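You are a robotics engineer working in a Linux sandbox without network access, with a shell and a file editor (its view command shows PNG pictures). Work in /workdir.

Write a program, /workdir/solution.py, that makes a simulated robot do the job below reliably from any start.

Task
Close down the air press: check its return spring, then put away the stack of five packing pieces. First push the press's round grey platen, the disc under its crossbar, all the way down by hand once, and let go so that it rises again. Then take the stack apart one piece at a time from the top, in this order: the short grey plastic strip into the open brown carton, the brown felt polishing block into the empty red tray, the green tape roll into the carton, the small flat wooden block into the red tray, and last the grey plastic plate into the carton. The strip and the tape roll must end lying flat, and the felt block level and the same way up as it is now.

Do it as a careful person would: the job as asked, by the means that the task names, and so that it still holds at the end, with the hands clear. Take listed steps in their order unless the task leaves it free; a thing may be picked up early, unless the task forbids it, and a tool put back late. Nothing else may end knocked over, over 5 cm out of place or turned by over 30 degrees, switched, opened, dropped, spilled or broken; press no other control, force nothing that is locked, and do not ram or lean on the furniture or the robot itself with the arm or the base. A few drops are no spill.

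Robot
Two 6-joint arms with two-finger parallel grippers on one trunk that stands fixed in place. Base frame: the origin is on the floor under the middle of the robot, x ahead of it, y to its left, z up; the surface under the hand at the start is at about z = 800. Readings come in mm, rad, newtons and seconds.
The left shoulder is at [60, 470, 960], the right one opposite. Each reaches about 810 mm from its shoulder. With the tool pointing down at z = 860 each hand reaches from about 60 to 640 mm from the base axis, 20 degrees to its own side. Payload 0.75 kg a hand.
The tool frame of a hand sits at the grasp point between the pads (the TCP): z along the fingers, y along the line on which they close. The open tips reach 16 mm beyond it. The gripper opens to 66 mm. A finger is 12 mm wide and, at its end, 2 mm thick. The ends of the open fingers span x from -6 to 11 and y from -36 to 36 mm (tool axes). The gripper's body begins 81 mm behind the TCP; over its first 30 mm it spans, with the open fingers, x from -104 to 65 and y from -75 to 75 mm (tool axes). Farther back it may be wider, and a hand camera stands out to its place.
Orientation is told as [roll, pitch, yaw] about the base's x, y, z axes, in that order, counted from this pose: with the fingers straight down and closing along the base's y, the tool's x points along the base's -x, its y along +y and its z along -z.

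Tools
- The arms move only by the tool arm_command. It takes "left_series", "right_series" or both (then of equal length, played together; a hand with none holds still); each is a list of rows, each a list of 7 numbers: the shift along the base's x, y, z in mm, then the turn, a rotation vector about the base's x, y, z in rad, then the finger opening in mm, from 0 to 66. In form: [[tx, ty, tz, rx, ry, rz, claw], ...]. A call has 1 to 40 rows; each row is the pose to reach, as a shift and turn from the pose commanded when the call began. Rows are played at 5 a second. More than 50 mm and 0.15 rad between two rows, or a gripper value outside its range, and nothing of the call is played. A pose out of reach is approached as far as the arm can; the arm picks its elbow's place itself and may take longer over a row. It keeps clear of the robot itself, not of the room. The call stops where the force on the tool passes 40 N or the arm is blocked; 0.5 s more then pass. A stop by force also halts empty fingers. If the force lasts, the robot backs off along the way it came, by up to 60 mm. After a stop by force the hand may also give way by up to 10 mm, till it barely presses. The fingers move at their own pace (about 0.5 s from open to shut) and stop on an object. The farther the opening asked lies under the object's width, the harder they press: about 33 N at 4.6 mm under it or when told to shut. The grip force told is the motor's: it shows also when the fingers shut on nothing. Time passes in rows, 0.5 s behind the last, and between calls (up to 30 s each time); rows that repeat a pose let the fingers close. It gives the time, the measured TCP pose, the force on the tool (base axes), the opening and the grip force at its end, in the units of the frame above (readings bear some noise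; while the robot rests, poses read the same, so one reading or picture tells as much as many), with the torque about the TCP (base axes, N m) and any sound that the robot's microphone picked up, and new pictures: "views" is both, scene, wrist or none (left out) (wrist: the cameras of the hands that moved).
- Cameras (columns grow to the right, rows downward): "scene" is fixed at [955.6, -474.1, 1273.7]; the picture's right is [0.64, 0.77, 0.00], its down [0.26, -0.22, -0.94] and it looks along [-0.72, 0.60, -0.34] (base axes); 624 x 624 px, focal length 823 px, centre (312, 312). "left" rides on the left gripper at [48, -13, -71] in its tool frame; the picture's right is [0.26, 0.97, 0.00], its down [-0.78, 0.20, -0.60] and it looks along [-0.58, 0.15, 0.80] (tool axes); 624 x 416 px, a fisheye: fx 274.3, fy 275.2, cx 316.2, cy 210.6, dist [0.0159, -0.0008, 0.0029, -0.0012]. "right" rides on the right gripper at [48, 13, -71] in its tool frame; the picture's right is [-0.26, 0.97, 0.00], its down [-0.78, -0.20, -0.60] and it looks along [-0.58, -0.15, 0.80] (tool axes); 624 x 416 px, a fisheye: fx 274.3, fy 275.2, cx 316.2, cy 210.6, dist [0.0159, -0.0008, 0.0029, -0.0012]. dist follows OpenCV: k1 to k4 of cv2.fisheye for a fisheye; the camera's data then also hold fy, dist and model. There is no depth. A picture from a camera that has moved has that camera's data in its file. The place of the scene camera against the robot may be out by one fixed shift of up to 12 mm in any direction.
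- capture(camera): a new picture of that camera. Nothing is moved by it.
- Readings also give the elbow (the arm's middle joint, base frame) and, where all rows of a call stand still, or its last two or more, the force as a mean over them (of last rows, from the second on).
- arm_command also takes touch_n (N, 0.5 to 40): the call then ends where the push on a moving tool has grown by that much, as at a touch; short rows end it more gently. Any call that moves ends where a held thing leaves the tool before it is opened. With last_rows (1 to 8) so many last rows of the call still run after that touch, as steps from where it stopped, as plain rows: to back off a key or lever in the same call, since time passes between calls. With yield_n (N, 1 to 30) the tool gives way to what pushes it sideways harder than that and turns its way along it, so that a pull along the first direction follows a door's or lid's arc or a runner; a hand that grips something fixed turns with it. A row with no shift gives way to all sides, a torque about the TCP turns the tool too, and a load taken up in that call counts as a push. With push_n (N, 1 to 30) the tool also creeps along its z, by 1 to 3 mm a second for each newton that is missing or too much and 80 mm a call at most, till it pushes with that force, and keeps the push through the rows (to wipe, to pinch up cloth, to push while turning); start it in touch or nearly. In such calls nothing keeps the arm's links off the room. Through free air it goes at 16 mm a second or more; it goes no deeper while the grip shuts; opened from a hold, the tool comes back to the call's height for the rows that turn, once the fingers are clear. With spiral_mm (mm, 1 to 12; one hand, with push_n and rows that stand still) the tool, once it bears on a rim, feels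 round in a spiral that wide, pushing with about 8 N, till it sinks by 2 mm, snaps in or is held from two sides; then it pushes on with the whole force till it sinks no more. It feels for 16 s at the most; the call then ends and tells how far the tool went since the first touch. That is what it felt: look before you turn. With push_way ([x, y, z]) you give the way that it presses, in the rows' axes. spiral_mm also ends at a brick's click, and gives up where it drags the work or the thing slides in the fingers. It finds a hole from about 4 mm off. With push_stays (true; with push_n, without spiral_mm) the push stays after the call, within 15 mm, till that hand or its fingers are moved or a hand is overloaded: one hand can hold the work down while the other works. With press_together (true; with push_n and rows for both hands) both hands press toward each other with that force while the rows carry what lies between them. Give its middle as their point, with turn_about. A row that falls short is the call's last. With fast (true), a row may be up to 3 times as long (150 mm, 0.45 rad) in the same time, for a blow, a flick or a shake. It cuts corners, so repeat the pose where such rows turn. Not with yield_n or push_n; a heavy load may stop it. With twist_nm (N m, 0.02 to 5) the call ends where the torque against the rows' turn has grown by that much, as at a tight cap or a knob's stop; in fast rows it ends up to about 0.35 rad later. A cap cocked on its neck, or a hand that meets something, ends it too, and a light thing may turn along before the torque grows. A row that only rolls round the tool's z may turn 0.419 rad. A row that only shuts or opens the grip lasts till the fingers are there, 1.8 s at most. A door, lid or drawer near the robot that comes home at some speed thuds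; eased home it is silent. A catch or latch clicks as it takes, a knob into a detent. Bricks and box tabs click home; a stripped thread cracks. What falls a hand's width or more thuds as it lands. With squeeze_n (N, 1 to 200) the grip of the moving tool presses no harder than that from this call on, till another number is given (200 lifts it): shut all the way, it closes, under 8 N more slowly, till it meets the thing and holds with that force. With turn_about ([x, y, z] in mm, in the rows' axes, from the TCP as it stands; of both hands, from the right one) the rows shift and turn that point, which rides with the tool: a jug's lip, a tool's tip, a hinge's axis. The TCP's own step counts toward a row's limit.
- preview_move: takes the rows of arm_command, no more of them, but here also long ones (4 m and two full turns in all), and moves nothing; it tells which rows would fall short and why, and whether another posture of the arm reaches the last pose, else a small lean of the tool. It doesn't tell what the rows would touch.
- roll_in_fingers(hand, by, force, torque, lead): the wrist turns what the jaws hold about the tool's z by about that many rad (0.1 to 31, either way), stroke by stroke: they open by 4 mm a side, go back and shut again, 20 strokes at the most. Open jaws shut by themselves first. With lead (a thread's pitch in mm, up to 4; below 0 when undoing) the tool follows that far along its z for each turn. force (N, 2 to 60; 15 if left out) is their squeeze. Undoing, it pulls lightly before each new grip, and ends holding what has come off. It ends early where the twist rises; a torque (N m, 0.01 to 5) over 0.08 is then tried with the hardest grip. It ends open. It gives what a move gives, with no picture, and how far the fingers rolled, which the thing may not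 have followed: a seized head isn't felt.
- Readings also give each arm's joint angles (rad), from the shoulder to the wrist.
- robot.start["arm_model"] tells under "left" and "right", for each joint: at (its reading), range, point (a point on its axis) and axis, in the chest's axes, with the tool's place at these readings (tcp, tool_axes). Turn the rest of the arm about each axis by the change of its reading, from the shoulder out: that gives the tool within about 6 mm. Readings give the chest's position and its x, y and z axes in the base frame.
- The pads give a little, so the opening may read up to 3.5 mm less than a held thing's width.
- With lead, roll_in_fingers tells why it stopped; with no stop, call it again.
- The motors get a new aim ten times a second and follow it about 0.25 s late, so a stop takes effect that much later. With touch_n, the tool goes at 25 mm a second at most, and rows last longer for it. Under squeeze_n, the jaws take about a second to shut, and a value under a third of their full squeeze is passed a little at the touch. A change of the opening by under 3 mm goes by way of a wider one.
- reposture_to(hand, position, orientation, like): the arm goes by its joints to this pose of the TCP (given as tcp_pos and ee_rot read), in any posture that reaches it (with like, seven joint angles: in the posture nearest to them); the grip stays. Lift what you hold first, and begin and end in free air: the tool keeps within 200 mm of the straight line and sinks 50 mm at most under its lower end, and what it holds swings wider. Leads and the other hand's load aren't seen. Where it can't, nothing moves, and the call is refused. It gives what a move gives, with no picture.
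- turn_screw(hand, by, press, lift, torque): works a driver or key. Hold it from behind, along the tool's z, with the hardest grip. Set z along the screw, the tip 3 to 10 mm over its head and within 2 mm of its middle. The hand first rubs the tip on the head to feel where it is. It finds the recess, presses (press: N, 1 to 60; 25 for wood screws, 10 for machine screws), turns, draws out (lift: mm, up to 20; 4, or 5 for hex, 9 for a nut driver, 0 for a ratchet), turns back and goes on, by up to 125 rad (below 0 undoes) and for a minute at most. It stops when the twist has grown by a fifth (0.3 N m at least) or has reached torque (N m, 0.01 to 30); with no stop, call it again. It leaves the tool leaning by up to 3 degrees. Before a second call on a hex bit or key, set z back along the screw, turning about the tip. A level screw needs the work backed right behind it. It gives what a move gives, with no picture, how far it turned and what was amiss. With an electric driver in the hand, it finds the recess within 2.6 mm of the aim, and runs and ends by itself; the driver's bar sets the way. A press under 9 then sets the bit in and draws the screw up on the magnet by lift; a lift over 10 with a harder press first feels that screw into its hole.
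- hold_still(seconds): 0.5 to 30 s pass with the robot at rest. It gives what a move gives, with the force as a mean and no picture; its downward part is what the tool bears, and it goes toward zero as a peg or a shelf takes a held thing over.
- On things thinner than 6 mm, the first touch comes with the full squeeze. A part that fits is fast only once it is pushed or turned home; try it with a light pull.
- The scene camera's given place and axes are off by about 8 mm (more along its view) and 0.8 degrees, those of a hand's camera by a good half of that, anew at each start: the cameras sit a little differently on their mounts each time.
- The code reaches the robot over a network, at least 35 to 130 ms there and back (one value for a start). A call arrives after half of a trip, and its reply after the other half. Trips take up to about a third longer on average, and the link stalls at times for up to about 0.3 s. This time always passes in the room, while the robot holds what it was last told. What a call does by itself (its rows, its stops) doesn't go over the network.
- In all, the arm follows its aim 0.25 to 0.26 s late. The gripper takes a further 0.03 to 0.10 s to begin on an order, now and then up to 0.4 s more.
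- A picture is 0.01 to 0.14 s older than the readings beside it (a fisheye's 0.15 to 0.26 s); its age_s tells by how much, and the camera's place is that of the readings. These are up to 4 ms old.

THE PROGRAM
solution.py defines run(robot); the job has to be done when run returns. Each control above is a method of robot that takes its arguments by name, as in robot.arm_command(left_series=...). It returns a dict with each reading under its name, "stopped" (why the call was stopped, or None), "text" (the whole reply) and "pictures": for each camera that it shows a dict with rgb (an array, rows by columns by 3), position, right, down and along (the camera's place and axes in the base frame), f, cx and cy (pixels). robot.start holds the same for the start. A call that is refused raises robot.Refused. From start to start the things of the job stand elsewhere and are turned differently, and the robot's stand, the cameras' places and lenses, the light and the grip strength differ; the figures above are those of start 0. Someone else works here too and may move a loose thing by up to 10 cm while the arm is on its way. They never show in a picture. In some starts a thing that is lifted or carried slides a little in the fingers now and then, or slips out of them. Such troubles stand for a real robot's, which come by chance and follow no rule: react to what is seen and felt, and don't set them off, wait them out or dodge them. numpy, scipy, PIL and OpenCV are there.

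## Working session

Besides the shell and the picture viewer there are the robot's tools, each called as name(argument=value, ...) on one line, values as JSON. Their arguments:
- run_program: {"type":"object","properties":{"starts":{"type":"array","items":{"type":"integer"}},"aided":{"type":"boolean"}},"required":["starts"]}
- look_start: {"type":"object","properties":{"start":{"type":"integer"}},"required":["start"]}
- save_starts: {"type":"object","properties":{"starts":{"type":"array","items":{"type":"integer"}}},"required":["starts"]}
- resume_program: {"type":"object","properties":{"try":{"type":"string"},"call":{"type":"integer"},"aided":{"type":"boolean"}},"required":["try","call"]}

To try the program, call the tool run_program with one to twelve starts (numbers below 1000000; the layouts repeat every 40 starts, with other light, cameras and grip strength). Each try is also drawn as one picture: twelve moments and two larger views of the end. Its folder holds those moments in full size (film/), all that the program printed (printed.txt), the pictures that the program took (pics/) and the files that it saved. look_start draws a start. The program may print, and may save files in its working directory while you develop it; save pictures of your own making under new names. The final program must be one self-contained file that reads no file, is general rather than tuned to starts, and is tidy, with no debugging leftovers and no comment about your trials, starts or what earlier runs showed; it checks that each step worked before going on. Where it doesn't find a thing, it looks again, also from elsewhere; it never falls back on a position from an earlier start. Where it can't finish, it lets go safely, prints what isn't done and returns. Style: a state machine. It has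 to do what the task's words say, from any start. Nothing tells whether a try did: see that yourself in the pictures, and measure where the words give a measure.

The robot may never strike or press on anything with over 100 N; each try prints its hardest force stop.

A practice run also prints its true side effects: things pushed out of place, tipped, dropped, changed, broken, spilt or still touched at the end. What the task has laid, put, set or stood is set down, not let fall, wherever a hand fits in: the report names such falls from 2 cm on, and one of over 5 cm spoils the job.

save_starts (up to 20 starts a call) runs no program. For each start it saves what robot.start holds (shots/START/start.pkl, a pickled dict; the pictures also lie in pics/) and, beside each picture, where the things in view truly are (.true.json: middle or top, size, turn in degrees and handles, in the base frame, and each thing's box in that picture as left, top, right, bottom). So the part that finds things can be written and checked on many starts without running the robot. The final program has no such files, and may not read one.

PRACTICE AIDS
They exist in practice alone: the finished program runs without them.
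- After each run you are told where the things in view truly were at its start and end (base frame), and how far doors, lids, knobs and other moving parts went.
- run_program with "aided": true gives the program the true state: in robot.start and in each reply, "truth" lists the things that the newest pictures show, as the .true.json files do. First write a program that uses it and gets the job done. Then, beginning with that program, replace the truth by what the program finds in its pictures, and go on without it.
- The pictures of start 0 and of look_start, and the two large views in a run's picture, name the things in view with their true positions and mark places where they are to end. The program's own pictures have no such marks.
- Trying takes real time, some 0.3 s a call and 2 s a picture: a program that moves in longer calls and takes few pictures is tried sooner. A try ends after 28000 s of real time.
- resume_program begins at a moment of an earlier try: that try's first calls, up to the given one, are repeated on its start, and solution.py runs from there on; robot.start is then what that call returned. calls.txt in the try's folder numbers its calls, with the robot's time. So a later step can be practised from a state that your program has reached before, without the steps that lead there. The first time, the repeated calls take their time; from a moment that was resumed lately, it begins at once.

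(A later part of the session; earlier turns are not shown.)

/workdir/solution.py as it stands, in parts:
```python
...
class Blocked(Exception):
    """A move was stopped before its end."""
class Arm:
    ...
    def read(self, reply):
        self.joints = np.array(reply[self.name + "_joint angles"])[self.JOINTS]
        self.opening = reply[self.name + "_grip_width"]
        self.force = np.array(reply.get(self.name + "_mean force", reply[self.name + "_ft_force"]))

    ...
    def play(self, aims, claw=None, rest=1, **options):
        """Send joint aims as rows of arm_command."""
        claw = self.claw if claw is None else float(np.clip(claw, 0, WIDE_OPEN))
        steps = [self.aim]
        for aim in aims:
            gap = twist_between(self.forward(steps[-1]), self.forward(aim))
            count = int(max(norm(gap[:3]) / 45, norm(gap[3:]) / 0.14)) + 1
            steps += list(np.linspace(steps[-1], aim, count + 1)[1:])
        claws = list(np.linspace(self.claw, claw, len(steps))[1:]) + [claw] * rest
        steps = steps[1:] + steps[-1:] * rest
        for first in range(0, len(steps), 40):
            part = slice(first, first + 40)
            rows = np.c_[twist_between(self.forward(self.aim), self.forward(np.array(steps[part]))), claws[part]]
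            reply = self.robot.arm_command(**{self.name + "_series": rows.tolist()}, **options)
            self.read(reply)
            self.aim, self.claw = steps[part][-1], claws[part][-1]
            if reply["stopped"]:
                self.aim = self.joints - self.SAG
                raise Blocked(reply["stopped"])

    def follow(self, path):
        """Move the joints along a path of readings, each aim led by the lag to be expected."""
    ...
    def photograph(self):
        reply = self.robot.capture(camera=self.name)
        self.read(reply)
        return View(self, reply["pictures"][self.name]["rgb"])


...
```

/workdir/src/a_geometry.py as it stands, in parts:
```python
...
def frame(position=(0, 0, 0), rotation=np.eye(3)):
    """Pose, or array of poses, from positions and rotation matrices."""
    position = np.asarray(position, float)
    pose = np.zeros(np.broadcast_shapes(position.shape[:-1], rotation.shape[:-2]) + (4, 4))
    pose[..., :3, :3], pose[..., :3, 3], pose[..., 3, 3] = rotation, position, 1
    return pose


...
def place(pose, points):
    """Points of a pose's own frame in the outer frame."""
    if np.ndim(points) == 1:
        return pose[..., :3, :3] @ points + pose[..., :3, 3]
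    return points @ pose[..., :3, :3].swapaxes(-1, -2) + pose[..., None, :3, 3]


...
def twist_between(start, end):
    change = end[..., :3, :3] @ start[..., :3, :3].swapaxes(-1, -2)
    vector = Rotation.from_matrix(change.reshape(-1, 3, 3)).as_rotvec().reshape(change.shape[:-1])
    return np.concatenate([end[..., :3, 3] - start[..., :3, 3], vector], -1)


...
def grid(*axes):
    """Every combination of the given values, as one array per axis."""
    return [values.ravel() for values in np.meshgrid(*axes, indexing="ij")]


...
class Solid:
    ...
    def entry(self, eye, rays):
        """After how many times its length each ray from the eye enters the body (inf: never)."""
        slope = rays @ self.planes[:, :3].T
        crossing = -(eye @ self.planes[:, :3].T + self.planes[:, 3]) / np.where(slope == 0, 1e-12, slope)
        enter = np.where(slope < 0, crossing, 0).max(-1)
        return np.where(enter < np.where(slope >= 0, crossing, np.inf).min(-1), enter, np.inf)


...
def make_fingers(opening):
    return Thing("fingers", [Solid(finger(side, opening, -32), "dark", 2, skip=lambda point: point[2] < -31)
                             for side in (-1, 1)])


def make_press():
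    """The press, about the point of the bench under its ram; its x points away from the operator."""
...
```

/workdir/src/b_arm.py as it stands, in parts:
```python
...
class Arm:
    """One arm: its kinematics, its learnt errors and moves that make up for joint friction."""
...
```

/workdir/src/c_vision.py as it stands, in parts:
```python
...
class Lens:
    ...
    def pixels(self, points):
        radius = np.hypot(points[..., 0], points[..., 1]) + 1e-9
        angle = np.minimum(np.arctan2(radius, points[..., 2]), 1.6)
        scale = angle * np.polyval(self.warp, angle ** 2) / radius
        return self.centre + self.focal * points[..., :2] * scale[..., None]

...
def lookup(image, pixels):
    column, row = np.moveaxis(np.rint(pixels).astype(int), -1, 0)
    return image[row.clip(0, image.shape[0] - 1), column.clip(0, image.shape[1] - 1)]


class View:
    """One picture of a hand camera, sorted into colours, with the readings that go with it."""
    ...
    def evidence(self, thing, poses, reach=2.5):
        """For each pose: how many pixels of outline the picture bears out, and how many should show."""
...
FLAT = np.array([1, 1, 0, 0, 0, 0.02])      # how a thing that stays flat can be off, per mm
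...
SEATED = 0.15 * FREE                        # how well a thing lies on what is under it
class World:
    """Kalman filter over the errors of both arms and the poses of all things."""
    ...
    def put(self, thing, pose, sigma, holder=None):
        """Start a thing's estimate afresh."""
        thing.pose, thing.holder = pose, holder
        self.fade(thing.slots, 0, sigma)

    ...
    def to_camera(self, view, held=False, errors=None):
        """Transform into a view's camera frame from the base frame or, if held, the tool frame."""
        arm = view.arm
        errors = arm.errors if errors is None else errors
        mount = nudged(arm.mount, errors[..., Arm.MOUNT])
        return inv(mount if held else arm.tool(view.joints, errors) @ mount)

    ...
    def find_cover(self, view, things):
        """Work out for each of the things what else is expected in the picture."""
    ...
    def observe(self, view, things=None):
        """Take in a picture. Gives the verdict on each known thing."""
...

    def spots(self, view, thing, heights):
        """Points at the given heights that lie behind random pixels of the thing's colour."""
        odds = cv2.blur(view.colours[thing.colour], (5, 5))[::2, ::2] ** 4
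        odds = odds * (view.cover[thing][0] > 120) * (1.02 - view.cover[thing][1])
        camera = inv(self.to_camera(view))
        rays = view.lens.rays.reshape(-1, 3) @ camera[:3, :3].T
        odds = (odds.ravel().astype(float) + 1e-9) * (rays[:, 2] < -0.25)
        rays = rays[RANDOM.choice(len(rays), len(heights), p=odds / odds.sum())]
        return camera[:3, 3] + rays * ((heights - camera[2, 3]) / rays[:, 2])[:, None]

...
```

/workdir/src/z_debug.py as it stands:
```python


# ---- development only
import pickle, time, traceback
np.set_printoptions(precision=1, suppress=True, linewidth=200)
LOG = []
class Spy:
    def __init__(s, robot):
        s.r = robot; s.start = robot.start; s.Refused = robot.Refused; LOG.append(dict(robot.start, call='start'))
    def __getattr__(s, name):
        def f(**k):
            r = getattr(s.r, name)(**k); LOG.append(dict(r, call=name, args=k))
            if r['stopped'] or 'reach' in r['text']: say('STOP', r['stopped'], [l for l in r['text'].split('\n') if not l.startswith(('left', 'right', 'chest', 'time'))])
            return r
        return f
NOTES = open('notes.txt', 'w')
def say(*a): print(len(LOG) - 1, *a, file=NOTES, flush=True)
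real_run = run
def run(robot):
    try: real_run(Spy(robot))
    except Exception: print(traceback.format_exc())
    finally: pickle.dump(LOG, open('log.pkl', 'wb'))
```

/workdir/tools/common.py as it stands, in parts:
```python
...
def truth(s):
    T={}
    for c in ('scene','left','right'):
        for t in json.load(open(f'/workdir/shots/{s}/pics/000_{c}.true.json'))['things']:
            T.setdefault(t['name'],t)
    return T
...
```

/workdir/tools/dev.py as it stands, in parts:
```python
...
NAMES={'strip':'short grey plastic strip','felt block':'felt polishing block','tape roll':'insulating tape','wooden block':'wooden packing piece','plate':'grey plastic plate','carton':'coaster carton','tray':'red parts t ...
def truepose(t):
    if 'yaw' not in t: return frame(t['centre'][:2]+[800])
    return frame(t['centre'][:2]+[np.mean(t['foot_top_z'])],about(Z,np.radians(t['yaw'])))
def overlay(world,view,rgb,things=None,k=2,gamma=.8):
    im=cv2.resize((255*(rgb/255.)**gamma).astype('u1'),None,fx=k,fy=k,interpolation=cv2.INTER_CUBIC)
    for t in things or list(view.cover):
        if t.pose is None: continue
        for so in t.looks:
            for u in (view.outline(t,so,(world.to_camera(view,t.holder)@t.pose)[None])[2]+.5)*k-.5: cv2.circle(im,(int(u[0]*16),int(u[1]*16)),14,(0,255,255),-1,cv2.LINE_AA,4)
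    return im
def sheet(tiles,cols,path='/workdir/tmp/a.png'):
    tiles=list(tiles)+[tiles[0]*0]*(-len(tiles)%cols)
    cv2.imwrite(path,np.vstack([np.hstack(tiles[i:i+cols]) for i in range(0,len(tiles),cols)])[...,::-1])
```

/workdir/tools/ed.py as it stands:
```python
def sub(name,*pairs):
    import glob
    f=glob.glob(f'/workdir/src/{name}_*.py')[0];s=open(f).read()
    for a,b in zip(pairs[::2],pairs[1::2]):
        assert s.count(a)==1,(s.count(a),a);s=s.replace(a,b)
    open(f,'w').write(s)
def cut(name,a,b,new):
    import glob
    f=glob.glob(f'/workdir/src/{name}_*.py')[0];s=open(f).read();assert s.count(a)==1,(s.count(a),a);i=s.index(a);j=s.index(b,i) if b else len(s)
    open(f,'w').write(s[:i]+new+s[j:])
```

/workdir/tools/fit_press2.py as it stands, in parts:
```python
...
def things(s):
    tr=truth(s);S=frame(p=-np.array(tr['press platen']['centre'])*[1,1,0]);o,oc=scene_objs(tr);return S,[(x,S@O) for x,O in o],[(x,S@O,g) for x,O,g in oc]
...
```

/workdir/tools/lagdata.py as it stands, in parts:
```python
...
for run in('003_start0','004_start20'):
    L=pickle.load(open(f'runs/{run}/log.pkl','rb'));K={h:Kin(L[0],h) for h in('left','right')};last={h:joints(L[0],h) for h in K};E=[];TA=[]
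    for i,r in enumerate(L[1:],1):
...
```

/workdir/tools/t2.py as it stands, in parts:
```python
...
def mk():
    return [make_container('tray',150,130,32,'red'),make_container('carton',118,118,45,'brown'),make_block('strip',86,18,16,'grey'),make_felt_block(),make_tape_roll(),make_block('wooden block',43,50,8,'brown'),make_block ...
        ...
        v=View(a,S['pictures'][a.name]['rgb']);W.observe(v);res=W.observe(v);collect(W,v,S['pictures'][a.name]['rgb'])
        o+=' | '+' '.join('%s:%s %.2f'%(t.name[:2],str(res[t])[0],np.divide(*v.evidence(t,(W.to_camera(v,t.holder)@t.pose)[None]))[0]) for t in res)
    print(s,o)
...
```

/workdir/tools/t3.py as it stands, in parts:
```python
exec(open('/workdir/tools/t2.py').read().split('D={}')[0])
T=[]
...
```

run_program(starts=[4,10], aided=true)

```text
start 4: the program ran to its end; ended at 5 s after 3 calls; force stops 0; side effects: none; picture: runs/005_start4/film.png
truly, at the start (base frame, mm): press platen middle [651.0, -193.0, 946.0], slid to -0.0 (shut 0.0, open 70.0); short grey plastic strip middle [360.0, -180.0, 882.0], turned -90.0 degrees; coaster carton middle [370.0, 14.0, 822.0], turned -82.0 degrees; felt polishing block middle [360.0, -180.0, 858.0], turned -90.0 degrees; red parts tray middle [302.0, -361.0, 816.0], turned -154.0 degrees; insulating tape middle [360.0, -180.0, 832.0], turned -90.0 degrees; wooden packing piece middle [360.0, -180.0, 819.0], turned -90.0 degrees; grey plastic plate middle [360.0, -180.0, 807.0], turned -90.0 degrees; clamp pad middle [527.0, -284.0, 830.0], slid to -0.0 (shut 0.0, open 30.0); grooved pine coaster middle [555.0, 505.0, 806.0], turned -82.0 degrees; cork pad middle [565.0, 365.0, 811.0], turned -90.0 degrees
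truly, at the end (base frame, mm): press platen middle [651.0, -193.0, 946.0], slid to -0.0 (shut 0.0, open 70.0); short grey plastic strip middle [360.0, -180.0, 882.0], turned -90.0 degrees; coaster carton middle [370.0, 14.0, 822.0], turned -82.0 degrees; felt polishing block middle [360.0, -180.0, 858.0], turned -90.0 degrees; red parts tray middle [302.0, -361.0, 816.0], turned -154.0 degrees; insulating tape middle [360.0, -180.0, 832.0], turned -90.0 degrees; wooden packing piece middle [360.0, -180.0, 819.0], turned -90.0 degrees; grey plastic plate middle [360.0, -180.0, 807.0], turned -90.0 degrees; clamp pad middle [527.0, -284.0, 830.0], slid to -0.0 (shut 0.0, open 30.0); fittings drawer middle [356.0, -107.0, 675.0], slid to 0.0 (shut 0.0, open 340.0); cork pad middle [565.0, 365.0, 811.0], turned -90.0 degrees; cork pad middle [566.0, 363.0, 808.0], turned -93.0 degrees; cork pad middle [566.0, 366.0, 805.0], turned -88.0 degrees; green cork tray middle [565.0, 365.0, 809.0], turned -90.0 degrees; grooved pine coaster middle [555.0, 505.0, 806.0], turned -82.0 degrees; grooved pine coaster middle [669.0, -315.0, 864.0], turned -90.0 degrees
truly, parts that move: press platen slides from 0 (shut) to 70 (open) mm: -0 at the start, -0 to -0 on the way, -0 at the end; clamp pad slides from 0 (shut) to 30 (open) mm: -0 at the start, -0 to -0 on the way, -0 at the end; fittings drawer slides from 0 (shut) to 340 (open) mm: 0 at the start, 0 to 0 on the way, 0 at the end
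Traceback (most recent call last):
  File "solution.py", line 710, in run
    try: real_run(Spy(robot))
         ~~~~~~~~^^^^^^^^^^^^
  File "solution.py", line 685, in run
    r=pointing(yaw,tilt,.8);go(R,S-r@(R.mount[:3,3]+d*np.array([-.26,0,.966])),r)
                            ~~^^^^^^^^^^^^^^^^^^^^^^^^^^^^^^^^^^^^^^^^^^^^^^^^^^^
  File "solution.py", line 682, in go
    if look: q=a.joints;a.photograph();say('   crept',(a.joints-q)*1e3)
                        ~~~~~~~~~~~~^^
  File "solution.py", line 357, in photograph
    self.read(reply)
    ~~~~~~~~~^^^^^^^
  File "solution.py", line 256, in read
    self.joints = np.array(reply[self.name + "_joint angles"])[self.JOINTS]
                           ~~~~~^^^^^^^^^^^^^^^^^^^^^^^^^^^^^
KeyError: 'right_joint angles'

start 10: the program ran to its end; ended at 8 s after 3 calls; force stops 0; side effects: none; picture: runs/005_start10/film.png
truly, at the start (base frame, mm): press platen middle [651.0, -143.0, 946.0], slid to -0.0 (shut 0.0, open 70.0); short grey plastic strip middle [360.0, -130.0, 882.0], turned -90.0 degrees; coaster carton middle [392.0, 32.0, 822.0], turned 166.0 degrees; felt polishing block middle [360.0, -130.0, 858.0], turned -90.0 degrees; red parts tray middle [329.0, -285.0, 816.0], turned 15.0 degrees; insulating tape middle [360.0, -130.0, 832.0], turned -90.0 degrees; wooden packing piece middle [360.0, -130.0, 819.0], turned -90.0 degrees; grey plastic plate middle [360.0, -130.0, 807.0], turned -90.0 degrees; clamp pad middle [527.0, -234.0, 830.0], slid to -0.0 (shut 0.0, open 30.0); black suction head middle [653.0, -395.0, 885.0], turned -90.0 degrees; pine blank middle [572.0, 147.0, 834.0], turned -88.0 degrees; grooved pine coaster middle [669.0, -264.0, 864.0],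 turned -90.0 degrees; pine blank middle [571.0, 147.0, 822.0], turned -88.0 degrees; pine blank middle [572.0, 147.0, 810.0], turned -90.0 degrees; transfer pusher middle [681.0, -369.0, 873.0], slid to -0.0 (shut 0.0, open 122.0); cork scrap middle [627.0, -489.0, 879.0], turned -90.0 degrees
truly, at the end (base frame, mm): press platen middle [651.0, -143.0, 946.0], slid to -0.0 (shut 0.0, open 70.0); short grey plastic strip middle [360.0, -130.0, 882.0], turned -90.0 degrees; coaster carton middle [392.0, 32.0, 822.0], turned 166.0 degrees; felt polishing block middle [360.0, -130.0, 858.0], turned -90.0 degrees; red parts tray middle [329.0, -285.0, 816.0], turned 15.0 degrees; insulating tape middle [360.0, -130.0, 832.0], turned -90.0 degrees; wooden packing piece middle [360.0, -130.0, 819.0], turned -90.0 degrees; grey plastic plate middle [360.0, -130.0, 807.0], turned -90.0 degrees; clamp pad middle [527.0, -234.0, 830.0], slid to -0.0 (shut 0.0, open 30.0); fittings drawer middle [356.0, -57.0, 675.0], slid to 0.0 (shut 0.0, open 340.0); cork pad middle [565.0, 415.0, 811.0], turned -90.0 degrees; grooved pine coaster middle [669.0, -264.0, 864.0], turned -90.0 degrees; pine blank middle [569.0, 262.0, 834.0], turned -89.0 degrees; green cork tray middle [565.0, 415.0, 809.0], turned -90.0 degrees; pine blank middle [570.0, 264.0, 822.0], turned -90.0 degrees; pine blank middle [570.0, 262.0, 810.0], turned -88.0 degrees
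truly, parts that move: press platen slides from 0 (shut) to 70 (open) mm: -0 at the start, -0 to -0 on the way, -0 at the end; clamp pad slides from 0 (shut) to 30 (open) mm: -0 at the start, -0 to -0 on the way, -0 at the end; transfer pusher slides from 0 (shut) to 122 (open) mm: -0 at the start, -0 to -0 on the way, -0 at the end; fittings drawer slides from 0 (shut) to 340 (open) mm: 0 at the start, 0 to 0 on the way, 0 at the end
Traceback (most recent call last):
  File "solution.py", line 710, in run
    try: real_run(Spy(robot))
         ~~~~~~~~^^^^^^^^^^^^
  File "solution.py", line 685, in run
    r=pointing(yaw,tilt,.8);go(R,S-r@(R.mount[:3,3]+d*np.array([-.26,0,.966])),r)
                            ~~^^^^^^^^^^^^^^^^^^^^^^^^^^^^^^^^^^^^^^^^^^^^^^^^^^^
  File "solution.py", line 682, in go
    if look: q=a.joints;a.photograph();say('   crept',(a.joints-q)*1e3)
                        ~~~~~~~~~~~~^^
  File "solution.py", line 357, in photograph
    self.read(reply)
    ~~~~~~~~~^^^^^^^
  File "solution.py", line 256, in read
    self.joints = np.array(reply[self.name + "_joint angles"])[self.JOINTS]
                           ~~~~~^^^^^^^^^^^^^^^^^^^^^^^^^^^^^
KeyError: 'right_joint angles'
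```

```bash
cd /workdir; ls runs; cat runs/*_start4/notes.txt; grep -v crept runs/*_start10/notes.txt
```

```text
003_start0
004_start20
005_start10
005_start4
1 err [-1.8  1.9 -0.4 -0.3 -0.2  0.2] spare 137 [ -7.3 -11.   10.2   3.   -3.8  -3.3]
2 err [ 2.7  0.3 -4.5 -0.7  0.8  0.2] spare 176 [ -7.8  19.3  -8.2   5.5   7.  -11.8]
1 err [-4.6  3.9  4.6 -0.1 -0.9  0.2] spare 137 [ -3.7 -26.    5.   -5.    6.4  -1.7]
2 err [ 2.3  0.2 -4.2 -0.5  0.7  0.1] spare 146 [-7.1 15.2 -6.2  5.6  5.3 -9.1]
```

```bash
cd /workdir; PYTHONPATH=tools python - <<'EOF'
from ed import *
sub('b','''        reply = self.robot.capture(camera=self.name)
        self.read(reply)
''','''        reply = self.play([self.aim], views="wrist")
''','''                raise Blocked(reply["stopped"])
''','''                raise Blocked(reply["stopped"])
        return reply
''')
EOF
cat src/[a-d]_*.py tmp/exp1.py src/z_debug.py > solution.py
```

```text
(no output)
```

run_program(starts=[4], aided=true)

```text
start 4: the program ran to its end; ended at 89 s after 49 calls; force stops 0; side effects: none; picture: runs/006_start4/film.png
truly, at the start (base frame, mm): press platen middle [651.0, -193.0, 946.0], slid to -0.0 (shut 0.0, open 70.0); short grey plastic strip middle [360.0, -180.0, 882.0], turned -90.0 degrees; coaster carton middle [370.0, 14.0, 822.0], turned -82.0 degrees; felt polishing block middle [360.0, -180.0, 858.0], turned -90.0 degrees; red parts tray middle [302.0, -361.0, 816.0], turned -154.0 degrees; insulating tape middle [360.0, -180.0, 832.0], turned -90.0 degrees; wooden packing piece middle [360.0, -180.0, 819.0], turned -90.0 degrees; grey plastic plate middle [360.0, -180.0, 807.0], turned -90.0 degrees; clamp pad middle [527.0, -284.0, 830.0], slid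 to -0.0 (shut 0.0, open 30.0); grooved pine coaster middle [555.0, 505.0, 806.0], turned -82.0 degrees; cork pad middle [565.0, 365.0, 811.0], turned -90.0 degrees
truly, at the end (base frame, mm): press platen middle [651.0, -193.0, 946.0], slid to -0.0 (shut 0.0, open 70.0); short grey plastic strip middle [360.0, -180.0, 882.0], turned -90.0 degrees; coaster carton middle [370.0, 14.0, 822.0], turned -82.0 degrees; felt polishing block middle [360.0, -180.0, 858.0], turned -90.0 degrees; red parts tray middle [302.0, -361.0, 816.0], turned -154.0 degrees; insulating tape middle [360.0, -180.0, 832.0], turned -90.0 degrees; wooden packing piece middle [360.0, -180.0, 819.0], turned -90.0 degrees; grey plastic plate middle [360.0, -180.0, 807.0], turned -90.0 degrees; clamp pad middle [527.0, -284.0, 830.0], slid to -0.0 (shut 0.0, open 30.0); grooved pine coaster middle [669.0, -315.0, 864.0], turned -90.0 degrees; fittings drawer middle [356.0, -107.0, 675.0], slid to 0.0 (shut 0.0, open 340.0); black suction head middle [653.0, -445.0, 885.0], turned -90.0 degrees; transfer pusher middle [681.0, -419.0, 873.0], slid to -0.0 (shut 0.0, open 122.0); clear acrylic offcut middle [444.0, -554.0, 755.0], turned -108.0 degrees; pine blank middle [572.0, 97.0, 834.0], turned -88.0 degrees; pine blank middle [571.0, 97.0, 822.0], turned -88.0 degrees
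truly, parts that move: press platen slides from 0 (shut) to 70 (open) mm: -0 at the start, -0 to -0 on the way, -0 at the end; clamp pad slides from 0 (shut) to 30 (open) mm: -0 at the start, -0 to -0 on the way, -0 at the end; fittings drawer slides from 0 (shut) to 340 (open) mm: 0 at the start, 0 to 0 on the way, 0 at the end; transfer pusher slides from 0 (shut) to 122 (open) mm: -0 at the start, -0 to -0 on the way, -0 at the end
```

```bash
cd /workdir; cat runs/006_start4/notes.txt
```

```text
1 err [-1.1  1.2 -1.2 -0.3 -0.2  0.1] spare 137 [-5.3 -9.  11.2  3.  -7.8 -3.3]
2 err [ 2.7  0.3 -4.5 -0.7  0.8  0.2] spare 176 [ -7.8  19.3  -8.2   5.5   7.  -11.8]
3    crept [2. 2. 0. 0. 0. 0.]
4 err [ 0.3  1.2 -3.6  0.2  0.6 -0.4] spare 138 [-3.2  8.3  1.1 10.  -5.   2.8]
5    crept [ 0.  1. -4.  0.  1. -2.]
6 err [ 0.8 -1.  -0.7 -0.4  0.2 -0.1] spare 133 [-2.2  5.1 -4.6 -2.   7.  -0.2]
7    crept [ 0.  2. -2.  0.  0.  0.]
8 err [-1.2 -0.3  5.2  0.7  0.   0. ] spare 203 [ -4.  -13.7  -1.   12.8   6.9  -8.7]
9    crept [ 0. -2.  1.  0.  0.  0.]
10 err [ 0.2 -0.1  4.8  0.6 -0.4 -0.1] spare 91 [ -2.8 -13.7  -1.5   6.5   2.7  -4.6]
11    crept [0. 0. 2. 0. 0. 0.]
12 err [ 1.4  2.4 -3.9 -0.2  0.   0.6] spare 84 [  1.2  18.1  -4.2   5.6  -9.9 -14.7]
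13    crept [0. 0. 0. 2. 0. 0.]
14 err [ 1.4 -0.5 -3.7 -0.3  0.3 -0.3] spare 117 [-2.4  7.2  2.1 -1.3 -2.6  2.5]
15    crept [ 0.  0. -2. -2.  2.  2.]
16 err [-3.9 -0.1  2.8  0.4 -0.  -0.6] spare 173 [  4.4 -14.7   8.5  -0.1   2.5  16.7]
17    crept [ 0. -1.  0.  0.  0. -2.]
18 err [ 2.2  0.4 -4.5 -0.7 -0.1  0.7] spare 135 [ -2.2  11.3  -2.1  -1.1  -4.6 -16.4]
19    crept [ 0.  0. -2.  0. -2.  0.]
20 err [-0.8 -1.5  3.6  0.2  0.2 -0.5] spare 129 [-0.9 -6.6 -4.1 -0.2 12.5  7.9]
21    crept [ 0.  0.  0.  0. -2.  0.]
22 err [-0.6  0.4  1.7  0.4  0.   0.1] spare 141 [-1.9 -3.1 -0.5 11.   1.3 -6.7]
23    crept [-2. -1. -2.  1.  0. -2.]
24 err [ 1.2  0.6 -6.  -0.4  0.5  0.2] spare 66 [ -0.9  12.9  -3.5   5.4   0.4 -10.2]
25    crept [ 2.  0. -2.  0.  0.  0.]
26 err [ 1.5  0.9 -2.2  0.1  0.1  0. ] spare 22 [-0.7  8.  -5.2  3.2 -3.  -1.8]
27    crept [0. 0. 0. 0. 0. 0.]
28 err [-1.7 -1.4  2.4  0.5 -0.2 -0.1] spare 81 [ -2.3 -10.7   9.6   8.9  -5.   -3.4]
29    crept [0. 0. 0. 0. 2. 0.]
30 err [-0.4 -0.8  4.9 -0.  -0.5  0.1] spare 142 [  1.3 -11.   -1.3  -6.1   6.3   0.4]
31    crept [ 0. -2.  2.  0.  2.  0.]
32 err [ 0.9  2.   6.2  0.6 -0.8 -0.2] spare 208 [ 2.9 -7.8 -9.6  2.6  1.2  6.6]
33    crept [0. 0. 0. 0. 0. 0.]
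34 err [-0.7 -1.  -8.1 -0.9  0.3  0. ] spare 248 [  5.7  16.5  11.2 -12.  -14.3  10.7]
35 err [ 0.3 -1.  -0.3 -0.1  0.2  0.2] spare 231 [-3.3  1.7 -1.1  0.   2.8 -7.3]
36 err [-0.8  0.1 -0.9 -0.2  0.3  0.3] spare 220 [ 1.7  3.3 -0.3  0.   2.4 -3.3]
37 err [ 1.2  1.2 -0.3  0.3 -0.4 -0.3] spare 220 [ 0.1  0.3  0.9  2.  -9.8  5.1]
38 err [ 1.5 -0.2  0.4 -0.2 -0.2  0.3] spare 221 [-0.4  2.2 -4.3 -5.   1.5 -2.4]
39 err [-1.1  0.2  4.3  0.6 -0.6 -0. ] spare 220 [  0.7 -19.7   6.7   3.   -1.6  -0.3]
40 err [-2.  -1.9 -4.8 -0.1  0.4 -0.2] spare 219 [ -3.    6.5  11.8   2.  -10.9   0. ]
41 err [ 1.3  1.5 -0.9 -0.2  0.1  0.3] spare 217 [ 3.7  9.2 -8.  -3.   2.1 -0.3]
42 err [-1.   0.6  5.   0.5 -0.4 -0.1] spare 220 [  0.7 -17.7   1.7   5.    5.4  -0.3]
43 err [ 2.3 -0.4  3.9  0.1 -0.4 -0.4] spare 241 [-3.3 -6.  -7.8 -3.   6.3  5.7]
44 err [-1.1 -0.4 -5.7 -0.5  0.7  0.1] spare 220 [ 0.7 17.3  1.7  0.  -3.6 -1.3]
45 err [ 0.9  1.9  5.1  0.4 -0.6  0.2] spare 248 [ 3.7 -9.5 -7.8  0.   4.7 -0.3]
46 err [-0.9 -0.2 -5.3 -0.3  0.6 -0. ] spare 159 [-0.  10.2  4.1  2.  -2.9 -0. ]
47 err [ 0.8 -0.2  3.2 -0.  -0.3 -0.1] spare 159 [-0.  -3.8 -5.9 -3.   6.1  2. ]
48 err [-1.5  1.4 -5.5 -0.4  0.7  0.1] spare 171 [ 4.  14.6 -1.5  2.   1.2  2. ]
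49 err [ 1.5 -0.9  3.3  0.3 -0.7  0. ] spare 167 [-3.  -9.3  1.6 -2.  -5.  -3. ]
```

```bash
cd /workdir; PYTHONPATH=tools python - <<'EOF'
from ed import *
sub('c','''    def spots(self''','''    def align_camera(self, views):
        """Learn how a camera sits on its hand from the open fingers, dark in all of the pictures."""
        view = View(views[0].arm, np.max([view.rgb for view in views], axis=0))
        fingers = make_fingers(view.opening)
        fingers.pose, fingers.holder = frame(), view.arm
        return self.observe(view, [fingers]).get(fingers) and self.observe(view, [fingers]).get(fingers)

    def spots(self''')
EOF
cat > tools/t4.py <<'EOF'
exec(open('/workdir/tools/t2.py').read().split('D={}')[0])
OUT=[];tiles=[]
for run,s in(('006_start4',4),('004_start20',20)):
    L=pickle.load(open(f'runs/{run}/log.pkl','rb'));rob=types.SimpleNamespace(start=L[0]);a=Arm(rob,'right');press=make_press();W=World([a],mk()+[press]);tr=truth(s)
    for t in W.things[:-1]: W.put(t,truepose(tr[NAMES[t.name]]),FLAT*.3+SEATED)
    V=[]
    for i,r in enumerate(L):
        if 'right' in r['pictures'] and (s,i) not in((20,73),(20,74)): a.read(r);V.append(View(a,r['pictures']['right']['rgb']))
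    print(W.align_camera(V[:4]),a.errors[Arm.MOUNT]*[1,1,1,57,57,57])
    for v in V:
        res=W.observe(v);print(' '.join('%s:%s %.2f'%(t.name[:2],str(res[t])[0],np.divide(*v.evidence(t,(W.to_camera(v,t.holder)@t.pose)[None]))[0]) for t in res),a.errors[Arm.PLAY]*1e3)
    a.errors[Arm.PLAY]=0;press.pose=truepose(tr['press platen']);print((a.errors/Arm.ERROR_SIGMA))
    for k,v in enumerate(V):
        W.find_cover(v,W.things);OUT.append((s,k,v.rgb,W.to_camera(v)@press.pose))
        if (s,k) in((4,8),(4,9),(4,12),(4,13),(4,15),(20,4)): tiles.append(overlay(W,v,v.rgb,k=1.6,gamma=.7)[:,100:900])
pickle.dump(OUT,open('tmp/pressviews.pkl','wb'));sheet(tiles,2)
EOF
python tools/t4.py
```

```text
True [ 0.8  1.4  4.1  0.  -0.1 -0.3]
tr:T 0.97 ca:T 0.92 st:T 0.86 fe:T 0.55 pl:T 0.67 [ 0.  -0.  -0.   0.1 -0.1 -0.2]
tr:T 0.95 ca:T 0.97 st:T 0.88 fe:T 0.66 pl:T 0.92 [-0.1  0.2  0.3  0.1 -0.1  0.8]
tr:T 0.95 ca:T 0.92 st:T 0.83 fe:T 0.85 ta:T 1.00 pl:T 0.89 [-0.2  0.7  0.5 -0.3  0.   0.7]
tr:T 0.99 ca:T 1.00 st:T 0.81 fe:T 0.67 ta:T 0.97 pl:T 0.90 [ 0.1 -0.2 -0.1  0.4  0.1  1.4]
ca:T 0.99 st:T 0.78 fe:T 0.70 ta:T 1.00 pl:T 0.80 [-0.1  0.5  0.7 -0.7  0.2 -0.3]
tr:T 0.97 ca:T 0.84 st:T 0.75 fe:T 0.74 ta:T 0.97 pl:T 0.90 [ 0.2 -0.4  0.1 -0.4 -0.6 -0.9]
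tr:T 0.80 ca:T 0.98 st:T 0.76 fe:T 0.63 ta:T 0.92 pl:T 0.92 [-0.1  0.7  0.6 -1.  -1.  -0. ]
tr:T 0.93 ca:T 1.00 st:T 0.96 fe:T 0.71 [ 0.1  0.5  0.4  0.6  0.3 -0.3]
ca:T 1.00 [-0.5  0.2  0.  -1.8 -0.5  0.3]
st:T 0.98 fe:T 0.58 pl:T 0.72 [-0.3  0.8  0.2 -0.5 -0.4  0.2]
 [-0.1  0.4  0.1 -0.2 -0.2  0.1]
 [-0.   0.1  0.  -0.  -0.   0. ]
 [-0.  0.  0. -0. -0.  0.]
 [-0.  0.  0. -0. -0.  0.]
 [-0.  0.  0. -0. -0.  0.]
 [-0.  0.  0. -0. -0.  0.]
tr:T 1.00 [-0.   0.2  0.5 -0.5  1.2 -0.4]
[-0.1  0.1 -0.1  0.4 -0.6 -0.9  0.   0.   0.   0.   0.   0.  -0.9 -0.3  0.2 -0.3 -0.2 -0.1 -0.   0.2 -0.7  0.1 -0.3 -0.2  0.2  0.3  1.   0.1 -0.2 -0.7]
True [-3.9 -5.2  6.4  0.4  0.1 -0.1]
tr:T 1.00 ca:T 0.81 st:T 0.88 fe:T 0.81 ta:N 1.00 pl:T 0.83 [ 0.   0.   0.  -0.1  0.1 -0.3]
tr:T 0.99 ca:T 0.98 st:T 0.88 fe:F 0.53 [-0.1  0.3  0.   0.  -0.2  1. ]
 [-0.   0.1  0.   0.  -0.   0.2]
 [-0.   0.   0.   0.  -0.   0.1]
ca:T 0.98 st:T 0.89 fe:T 0.64 [ 0.2  0.6  0.3  0.5 -0.  -0.3]
ca:T 0.97 st:T 0.86 fe:T 0.88 pl:F 0.51 [ 0.2  0.3  0.   0.5 -0.7 -0.6]
ca:T 0.99 st:T 0.82 fe:T 0.87 [ 0.1 -0.  -0.   0.  -0.2 -1.1]
ca:T 1.00 st:T 0.92 fe:T 0.67 ta:T 1.00 [-0.4 -0.4 -0.  -0.3  0.6  1.1]
tr:T 1.00 ca:T 1.00 st:T 0.93 fe:T 0.97 [-0.2  0.1 -0.   0.6 -0.4  0.6]
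tr:T 0.90 ca:T 0.99 st:T 0.68 fe:T 0.74 [ 0.1 -0.1 -0.1  0.2  0.3  0.7]
[ 0.1  0.1  0.2 -0.2  0.8 -1.2  0.   0.   0.   0.   0.   0.   1.1  0.1  0.5  0.1  0.1  0.  -0.1 -0.1  0.   0.3 -0.4 -0.2 -1.  -1.3  1.6  0.7  0.1 -0.2]
```

View /workdir/tmp/a.png

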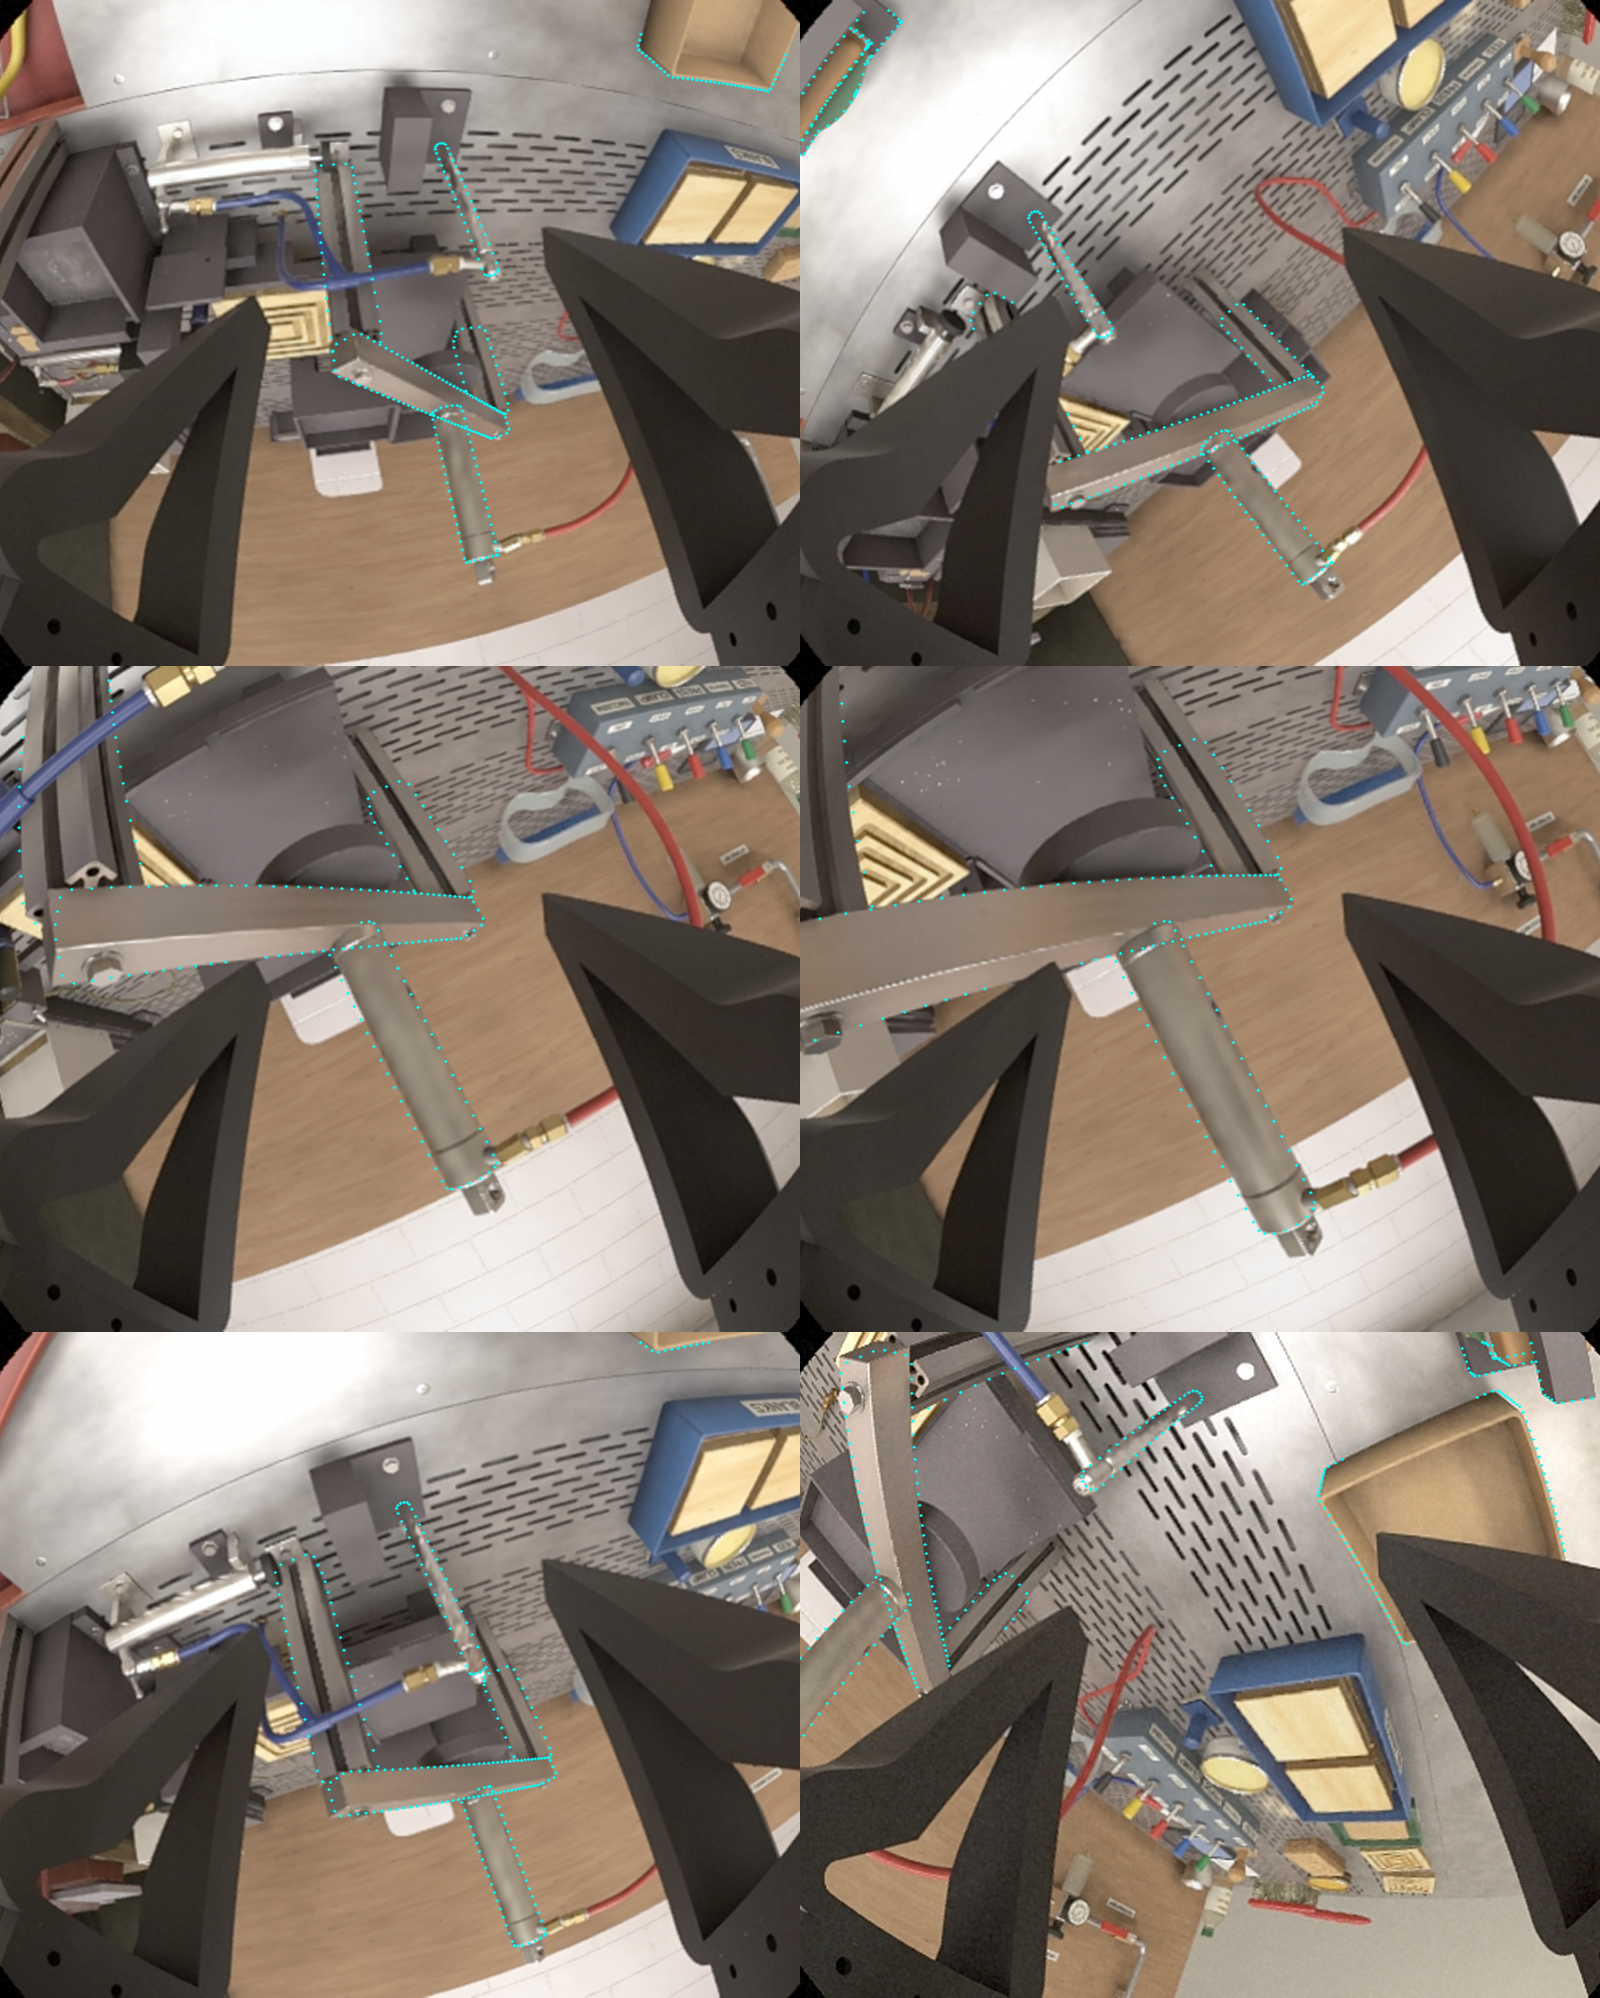

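```bash
cd /workdir; cat > tools/t5.py <<'EOF'
exec(open('/workdir/tools/t2.py').read().split('D={}')[0])
ALL=[]
for run,s in(('006_start4',4),('004_start20',20)):
    L=pickle.load(open(f'runs/{run}/log.pkl','rb'));rob=types.SimpleNamespace(start=L[0]);a=Arm(rob,'right');press=make_press();press.looks=press.looks[:3];W=World([a],mk()+[press]);tr=truth(s)
    for t in W.things: W.put(t,truepose(tr[NAMES[t.name]]),FLAT*.3+SEATED)
    V=[]
    for i,r in enumerate(L):
        if 'right' in r['pictures'] and (s,i) not in((20,73),(20,74)): a.read(r);V.append(View(a,r['pictures']['right']['rgb']))
    W.align_camera(V[:4])
    for v in V:
        res=W.observe(v);ALL.append((v,W.to_camera(v)@press.pose));print('%.2f'%np.divide(*v.evidence(press,ALL[-1][1][None]))[0],end=' ')
    print(twist_between(truepose(tr['press platen']),press.pose)*[1,1,1,57,57,57])
pickle.dump([(v.rgb,T) for v,T in ALL],open('tmp/pressviews.pkl','wb'))
def samp(im,u): u=u.astype('f4');return cv2.remap(im,u.reshape(-1,u.shape[-2],2),None,cv2.INTER_LINEAR).reshape(u.shape[:-1])
ang=np.radians(np.linspace(85,195,40));Rr,Zz=np.mgrid[30:40:.25,124:150:.25]
P=np.stack([Rr[...,None]*np.cos(ang),Rr[...,None]*np.sin(ang),Zz[...,None]+0*ang],-1);S=0
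for v,T in ALL:
    eye=inv(T)[:3,3]
    if norm(eye-[0,0,140])>300: continue
    px=lambda P:v.lens.pixels(P@T[:3,:3].T+T[:3,3]);lum=np.ascontiguousarray(v.shades[...,0]);ok=(lookup(v.cover[press if v.arm is a else list(v.cover)[-1]][0],px(P)/2)>150)&(press.looks[0].entry(eye,P-eye)>1)
    S=S+(np.clip(samp(lum,px(P+.7*Z))-samp(lum,px(P-.7*Z)),-10,10)*ok).sum(-1)
for sg in(-1,1): i=(sg*S).argmax();print('edge',sg,Rr.ravel()[i],Zz.ravel()[i],S.ravel()[i])
def carve(col,xs,ys,zs,thr):
    G=np.c_[tuple(grid(xs,ys,zs))];acc=cnt=0
    for v,T in ALL:
        C=place(T,G);u=v.lens.pixels(C);ok=lookup(v.cover[list(v.cover)[-1]][0],u/2)>norm(C,axis=1);acc=acc+ok*lookup(v.colours[col],u);cnt=cnt+ok
    return G[(acc>thr*cnt)&(cnt>5)]
B=carve('blue',np.arange(-140,-70,1.5),np.arange(-230,10,2),np.arange(10,140,1.5),.6)
for y in np.arange(-16,-220,-12):
    b=B[abs(B[:,1]-y)<1.1]
    if len(b): print('blue',y,b.min(0)[::2],b.max(0)[::2])
B=carve('red',np.arange(-100,30,2),np.arange(30,220,2),np.arange(20,290,4),.7)
for z in np.arange(280,20,-20):
    b=B[abs(B[:,2]-z)<4.1]
    if len(b): print('red',z,b.min(0)[:2],b.max(0)[:2])
# slices for the lamp post and the low fixtures
tiles=[]
for z in(0,50,120,200):
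    G=np.dstack(np.meshgrid(np.arange(-220,60,.7),np.arange(-480,330,.7),indexing='ij')+(np.full((400,1158),z),))[::-1,::-1];st=[]
    for v,T in ALL:
        C=G@T[:3,:3].T+T[:3,3];u=v.lens.pixels(C);ok=lookup(v.cover[list(v.cover)[-1]][0],u/2)>norm(C,axis=-1);st.append(np.where(ok[...,None],lookup(v.rgb,u),np.nan).astype('f2'))
    im=np.nan_to_num(np.nanmean(np.array(st,'f4'),0)).astype('u1')
    for y in range(-450,330,50): cv2.putText(im,'|%d'%y,(int((330-y)/.7)-2,12),0,.4,(0,255,0))
    for x in range(-200,60,50): cv2.putText(im,'_%d'%x,(0,int((60-x)/.7)),0,.4,(0,255,0));cv2.putText(im,'_%d'%x,(1100,int((60-x)/.7)),0,.4,(0,255,0))
    tiles.append(im)
sheet(tiles,1)
EOF
python tools/t5.py 2>&1 | grep -v -i -e warn -e nanmean
```

```text
0.78 0.74 0.87 0.53 0.71 0.87 0.90 0.90 0.76 0.90 0.91 0.77 0.87 0.85 0.87 0.91 0.65 [ 0.1 -0.3 -0.  -0.1  0.  -0.1]
0.81 0.90 0.88 0.93 0.85 0.82 0.80 0.79 0.87 0.94 [ 0.4 -0.2 -0.  -0.1 -0.1 -0. ]
edge -1 30.0 133.75 -2187.6077
edge 1 31.25 146.5 2707.6152
blue -28 [-117.5  116.5] [-102.5  131.5]
blue -40 [-117.5  115. ] [-101.  133.]
blue -52 [-117.5  118. ] [-102.5  133. ]
blue -64 [-123.5  115. ] [-96.5 139. ]
blue -76 [-123.5  104.5] [-89. 139.]
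blue -88 [-122.   64.] [-80. 133.]
blue -100 [-120.5   46. ] [-95.  119.5]
blue -112 [-119.   40.] [-102.5   62.5]
blue -124 [-120.5   41.5] [-101.    65.5]
blue -136 [-116.    41.5] [-99.5  61. ]
red 280 [-32  40] [ 4 76]
red 260 [-42  88] [  4 120]
red 240 [-32 120] [-10 136]
red 220 [-30 130] [-12 146]
red 200 [-32 134] [ -8 154]
red 180 [-32 136] [-10 154]
red 160 [-30 134] [-12 152]
red 140 [-32 134] [-10 152]
red 120 [-30 132] [ -6 152]
red 100 [-30 130] [ -6 146]
red 80 [-26 132] [ -2 144]
red 60 [-20 138] [ 12 148]
red 40 [ -8 146] [ 12 172]
```

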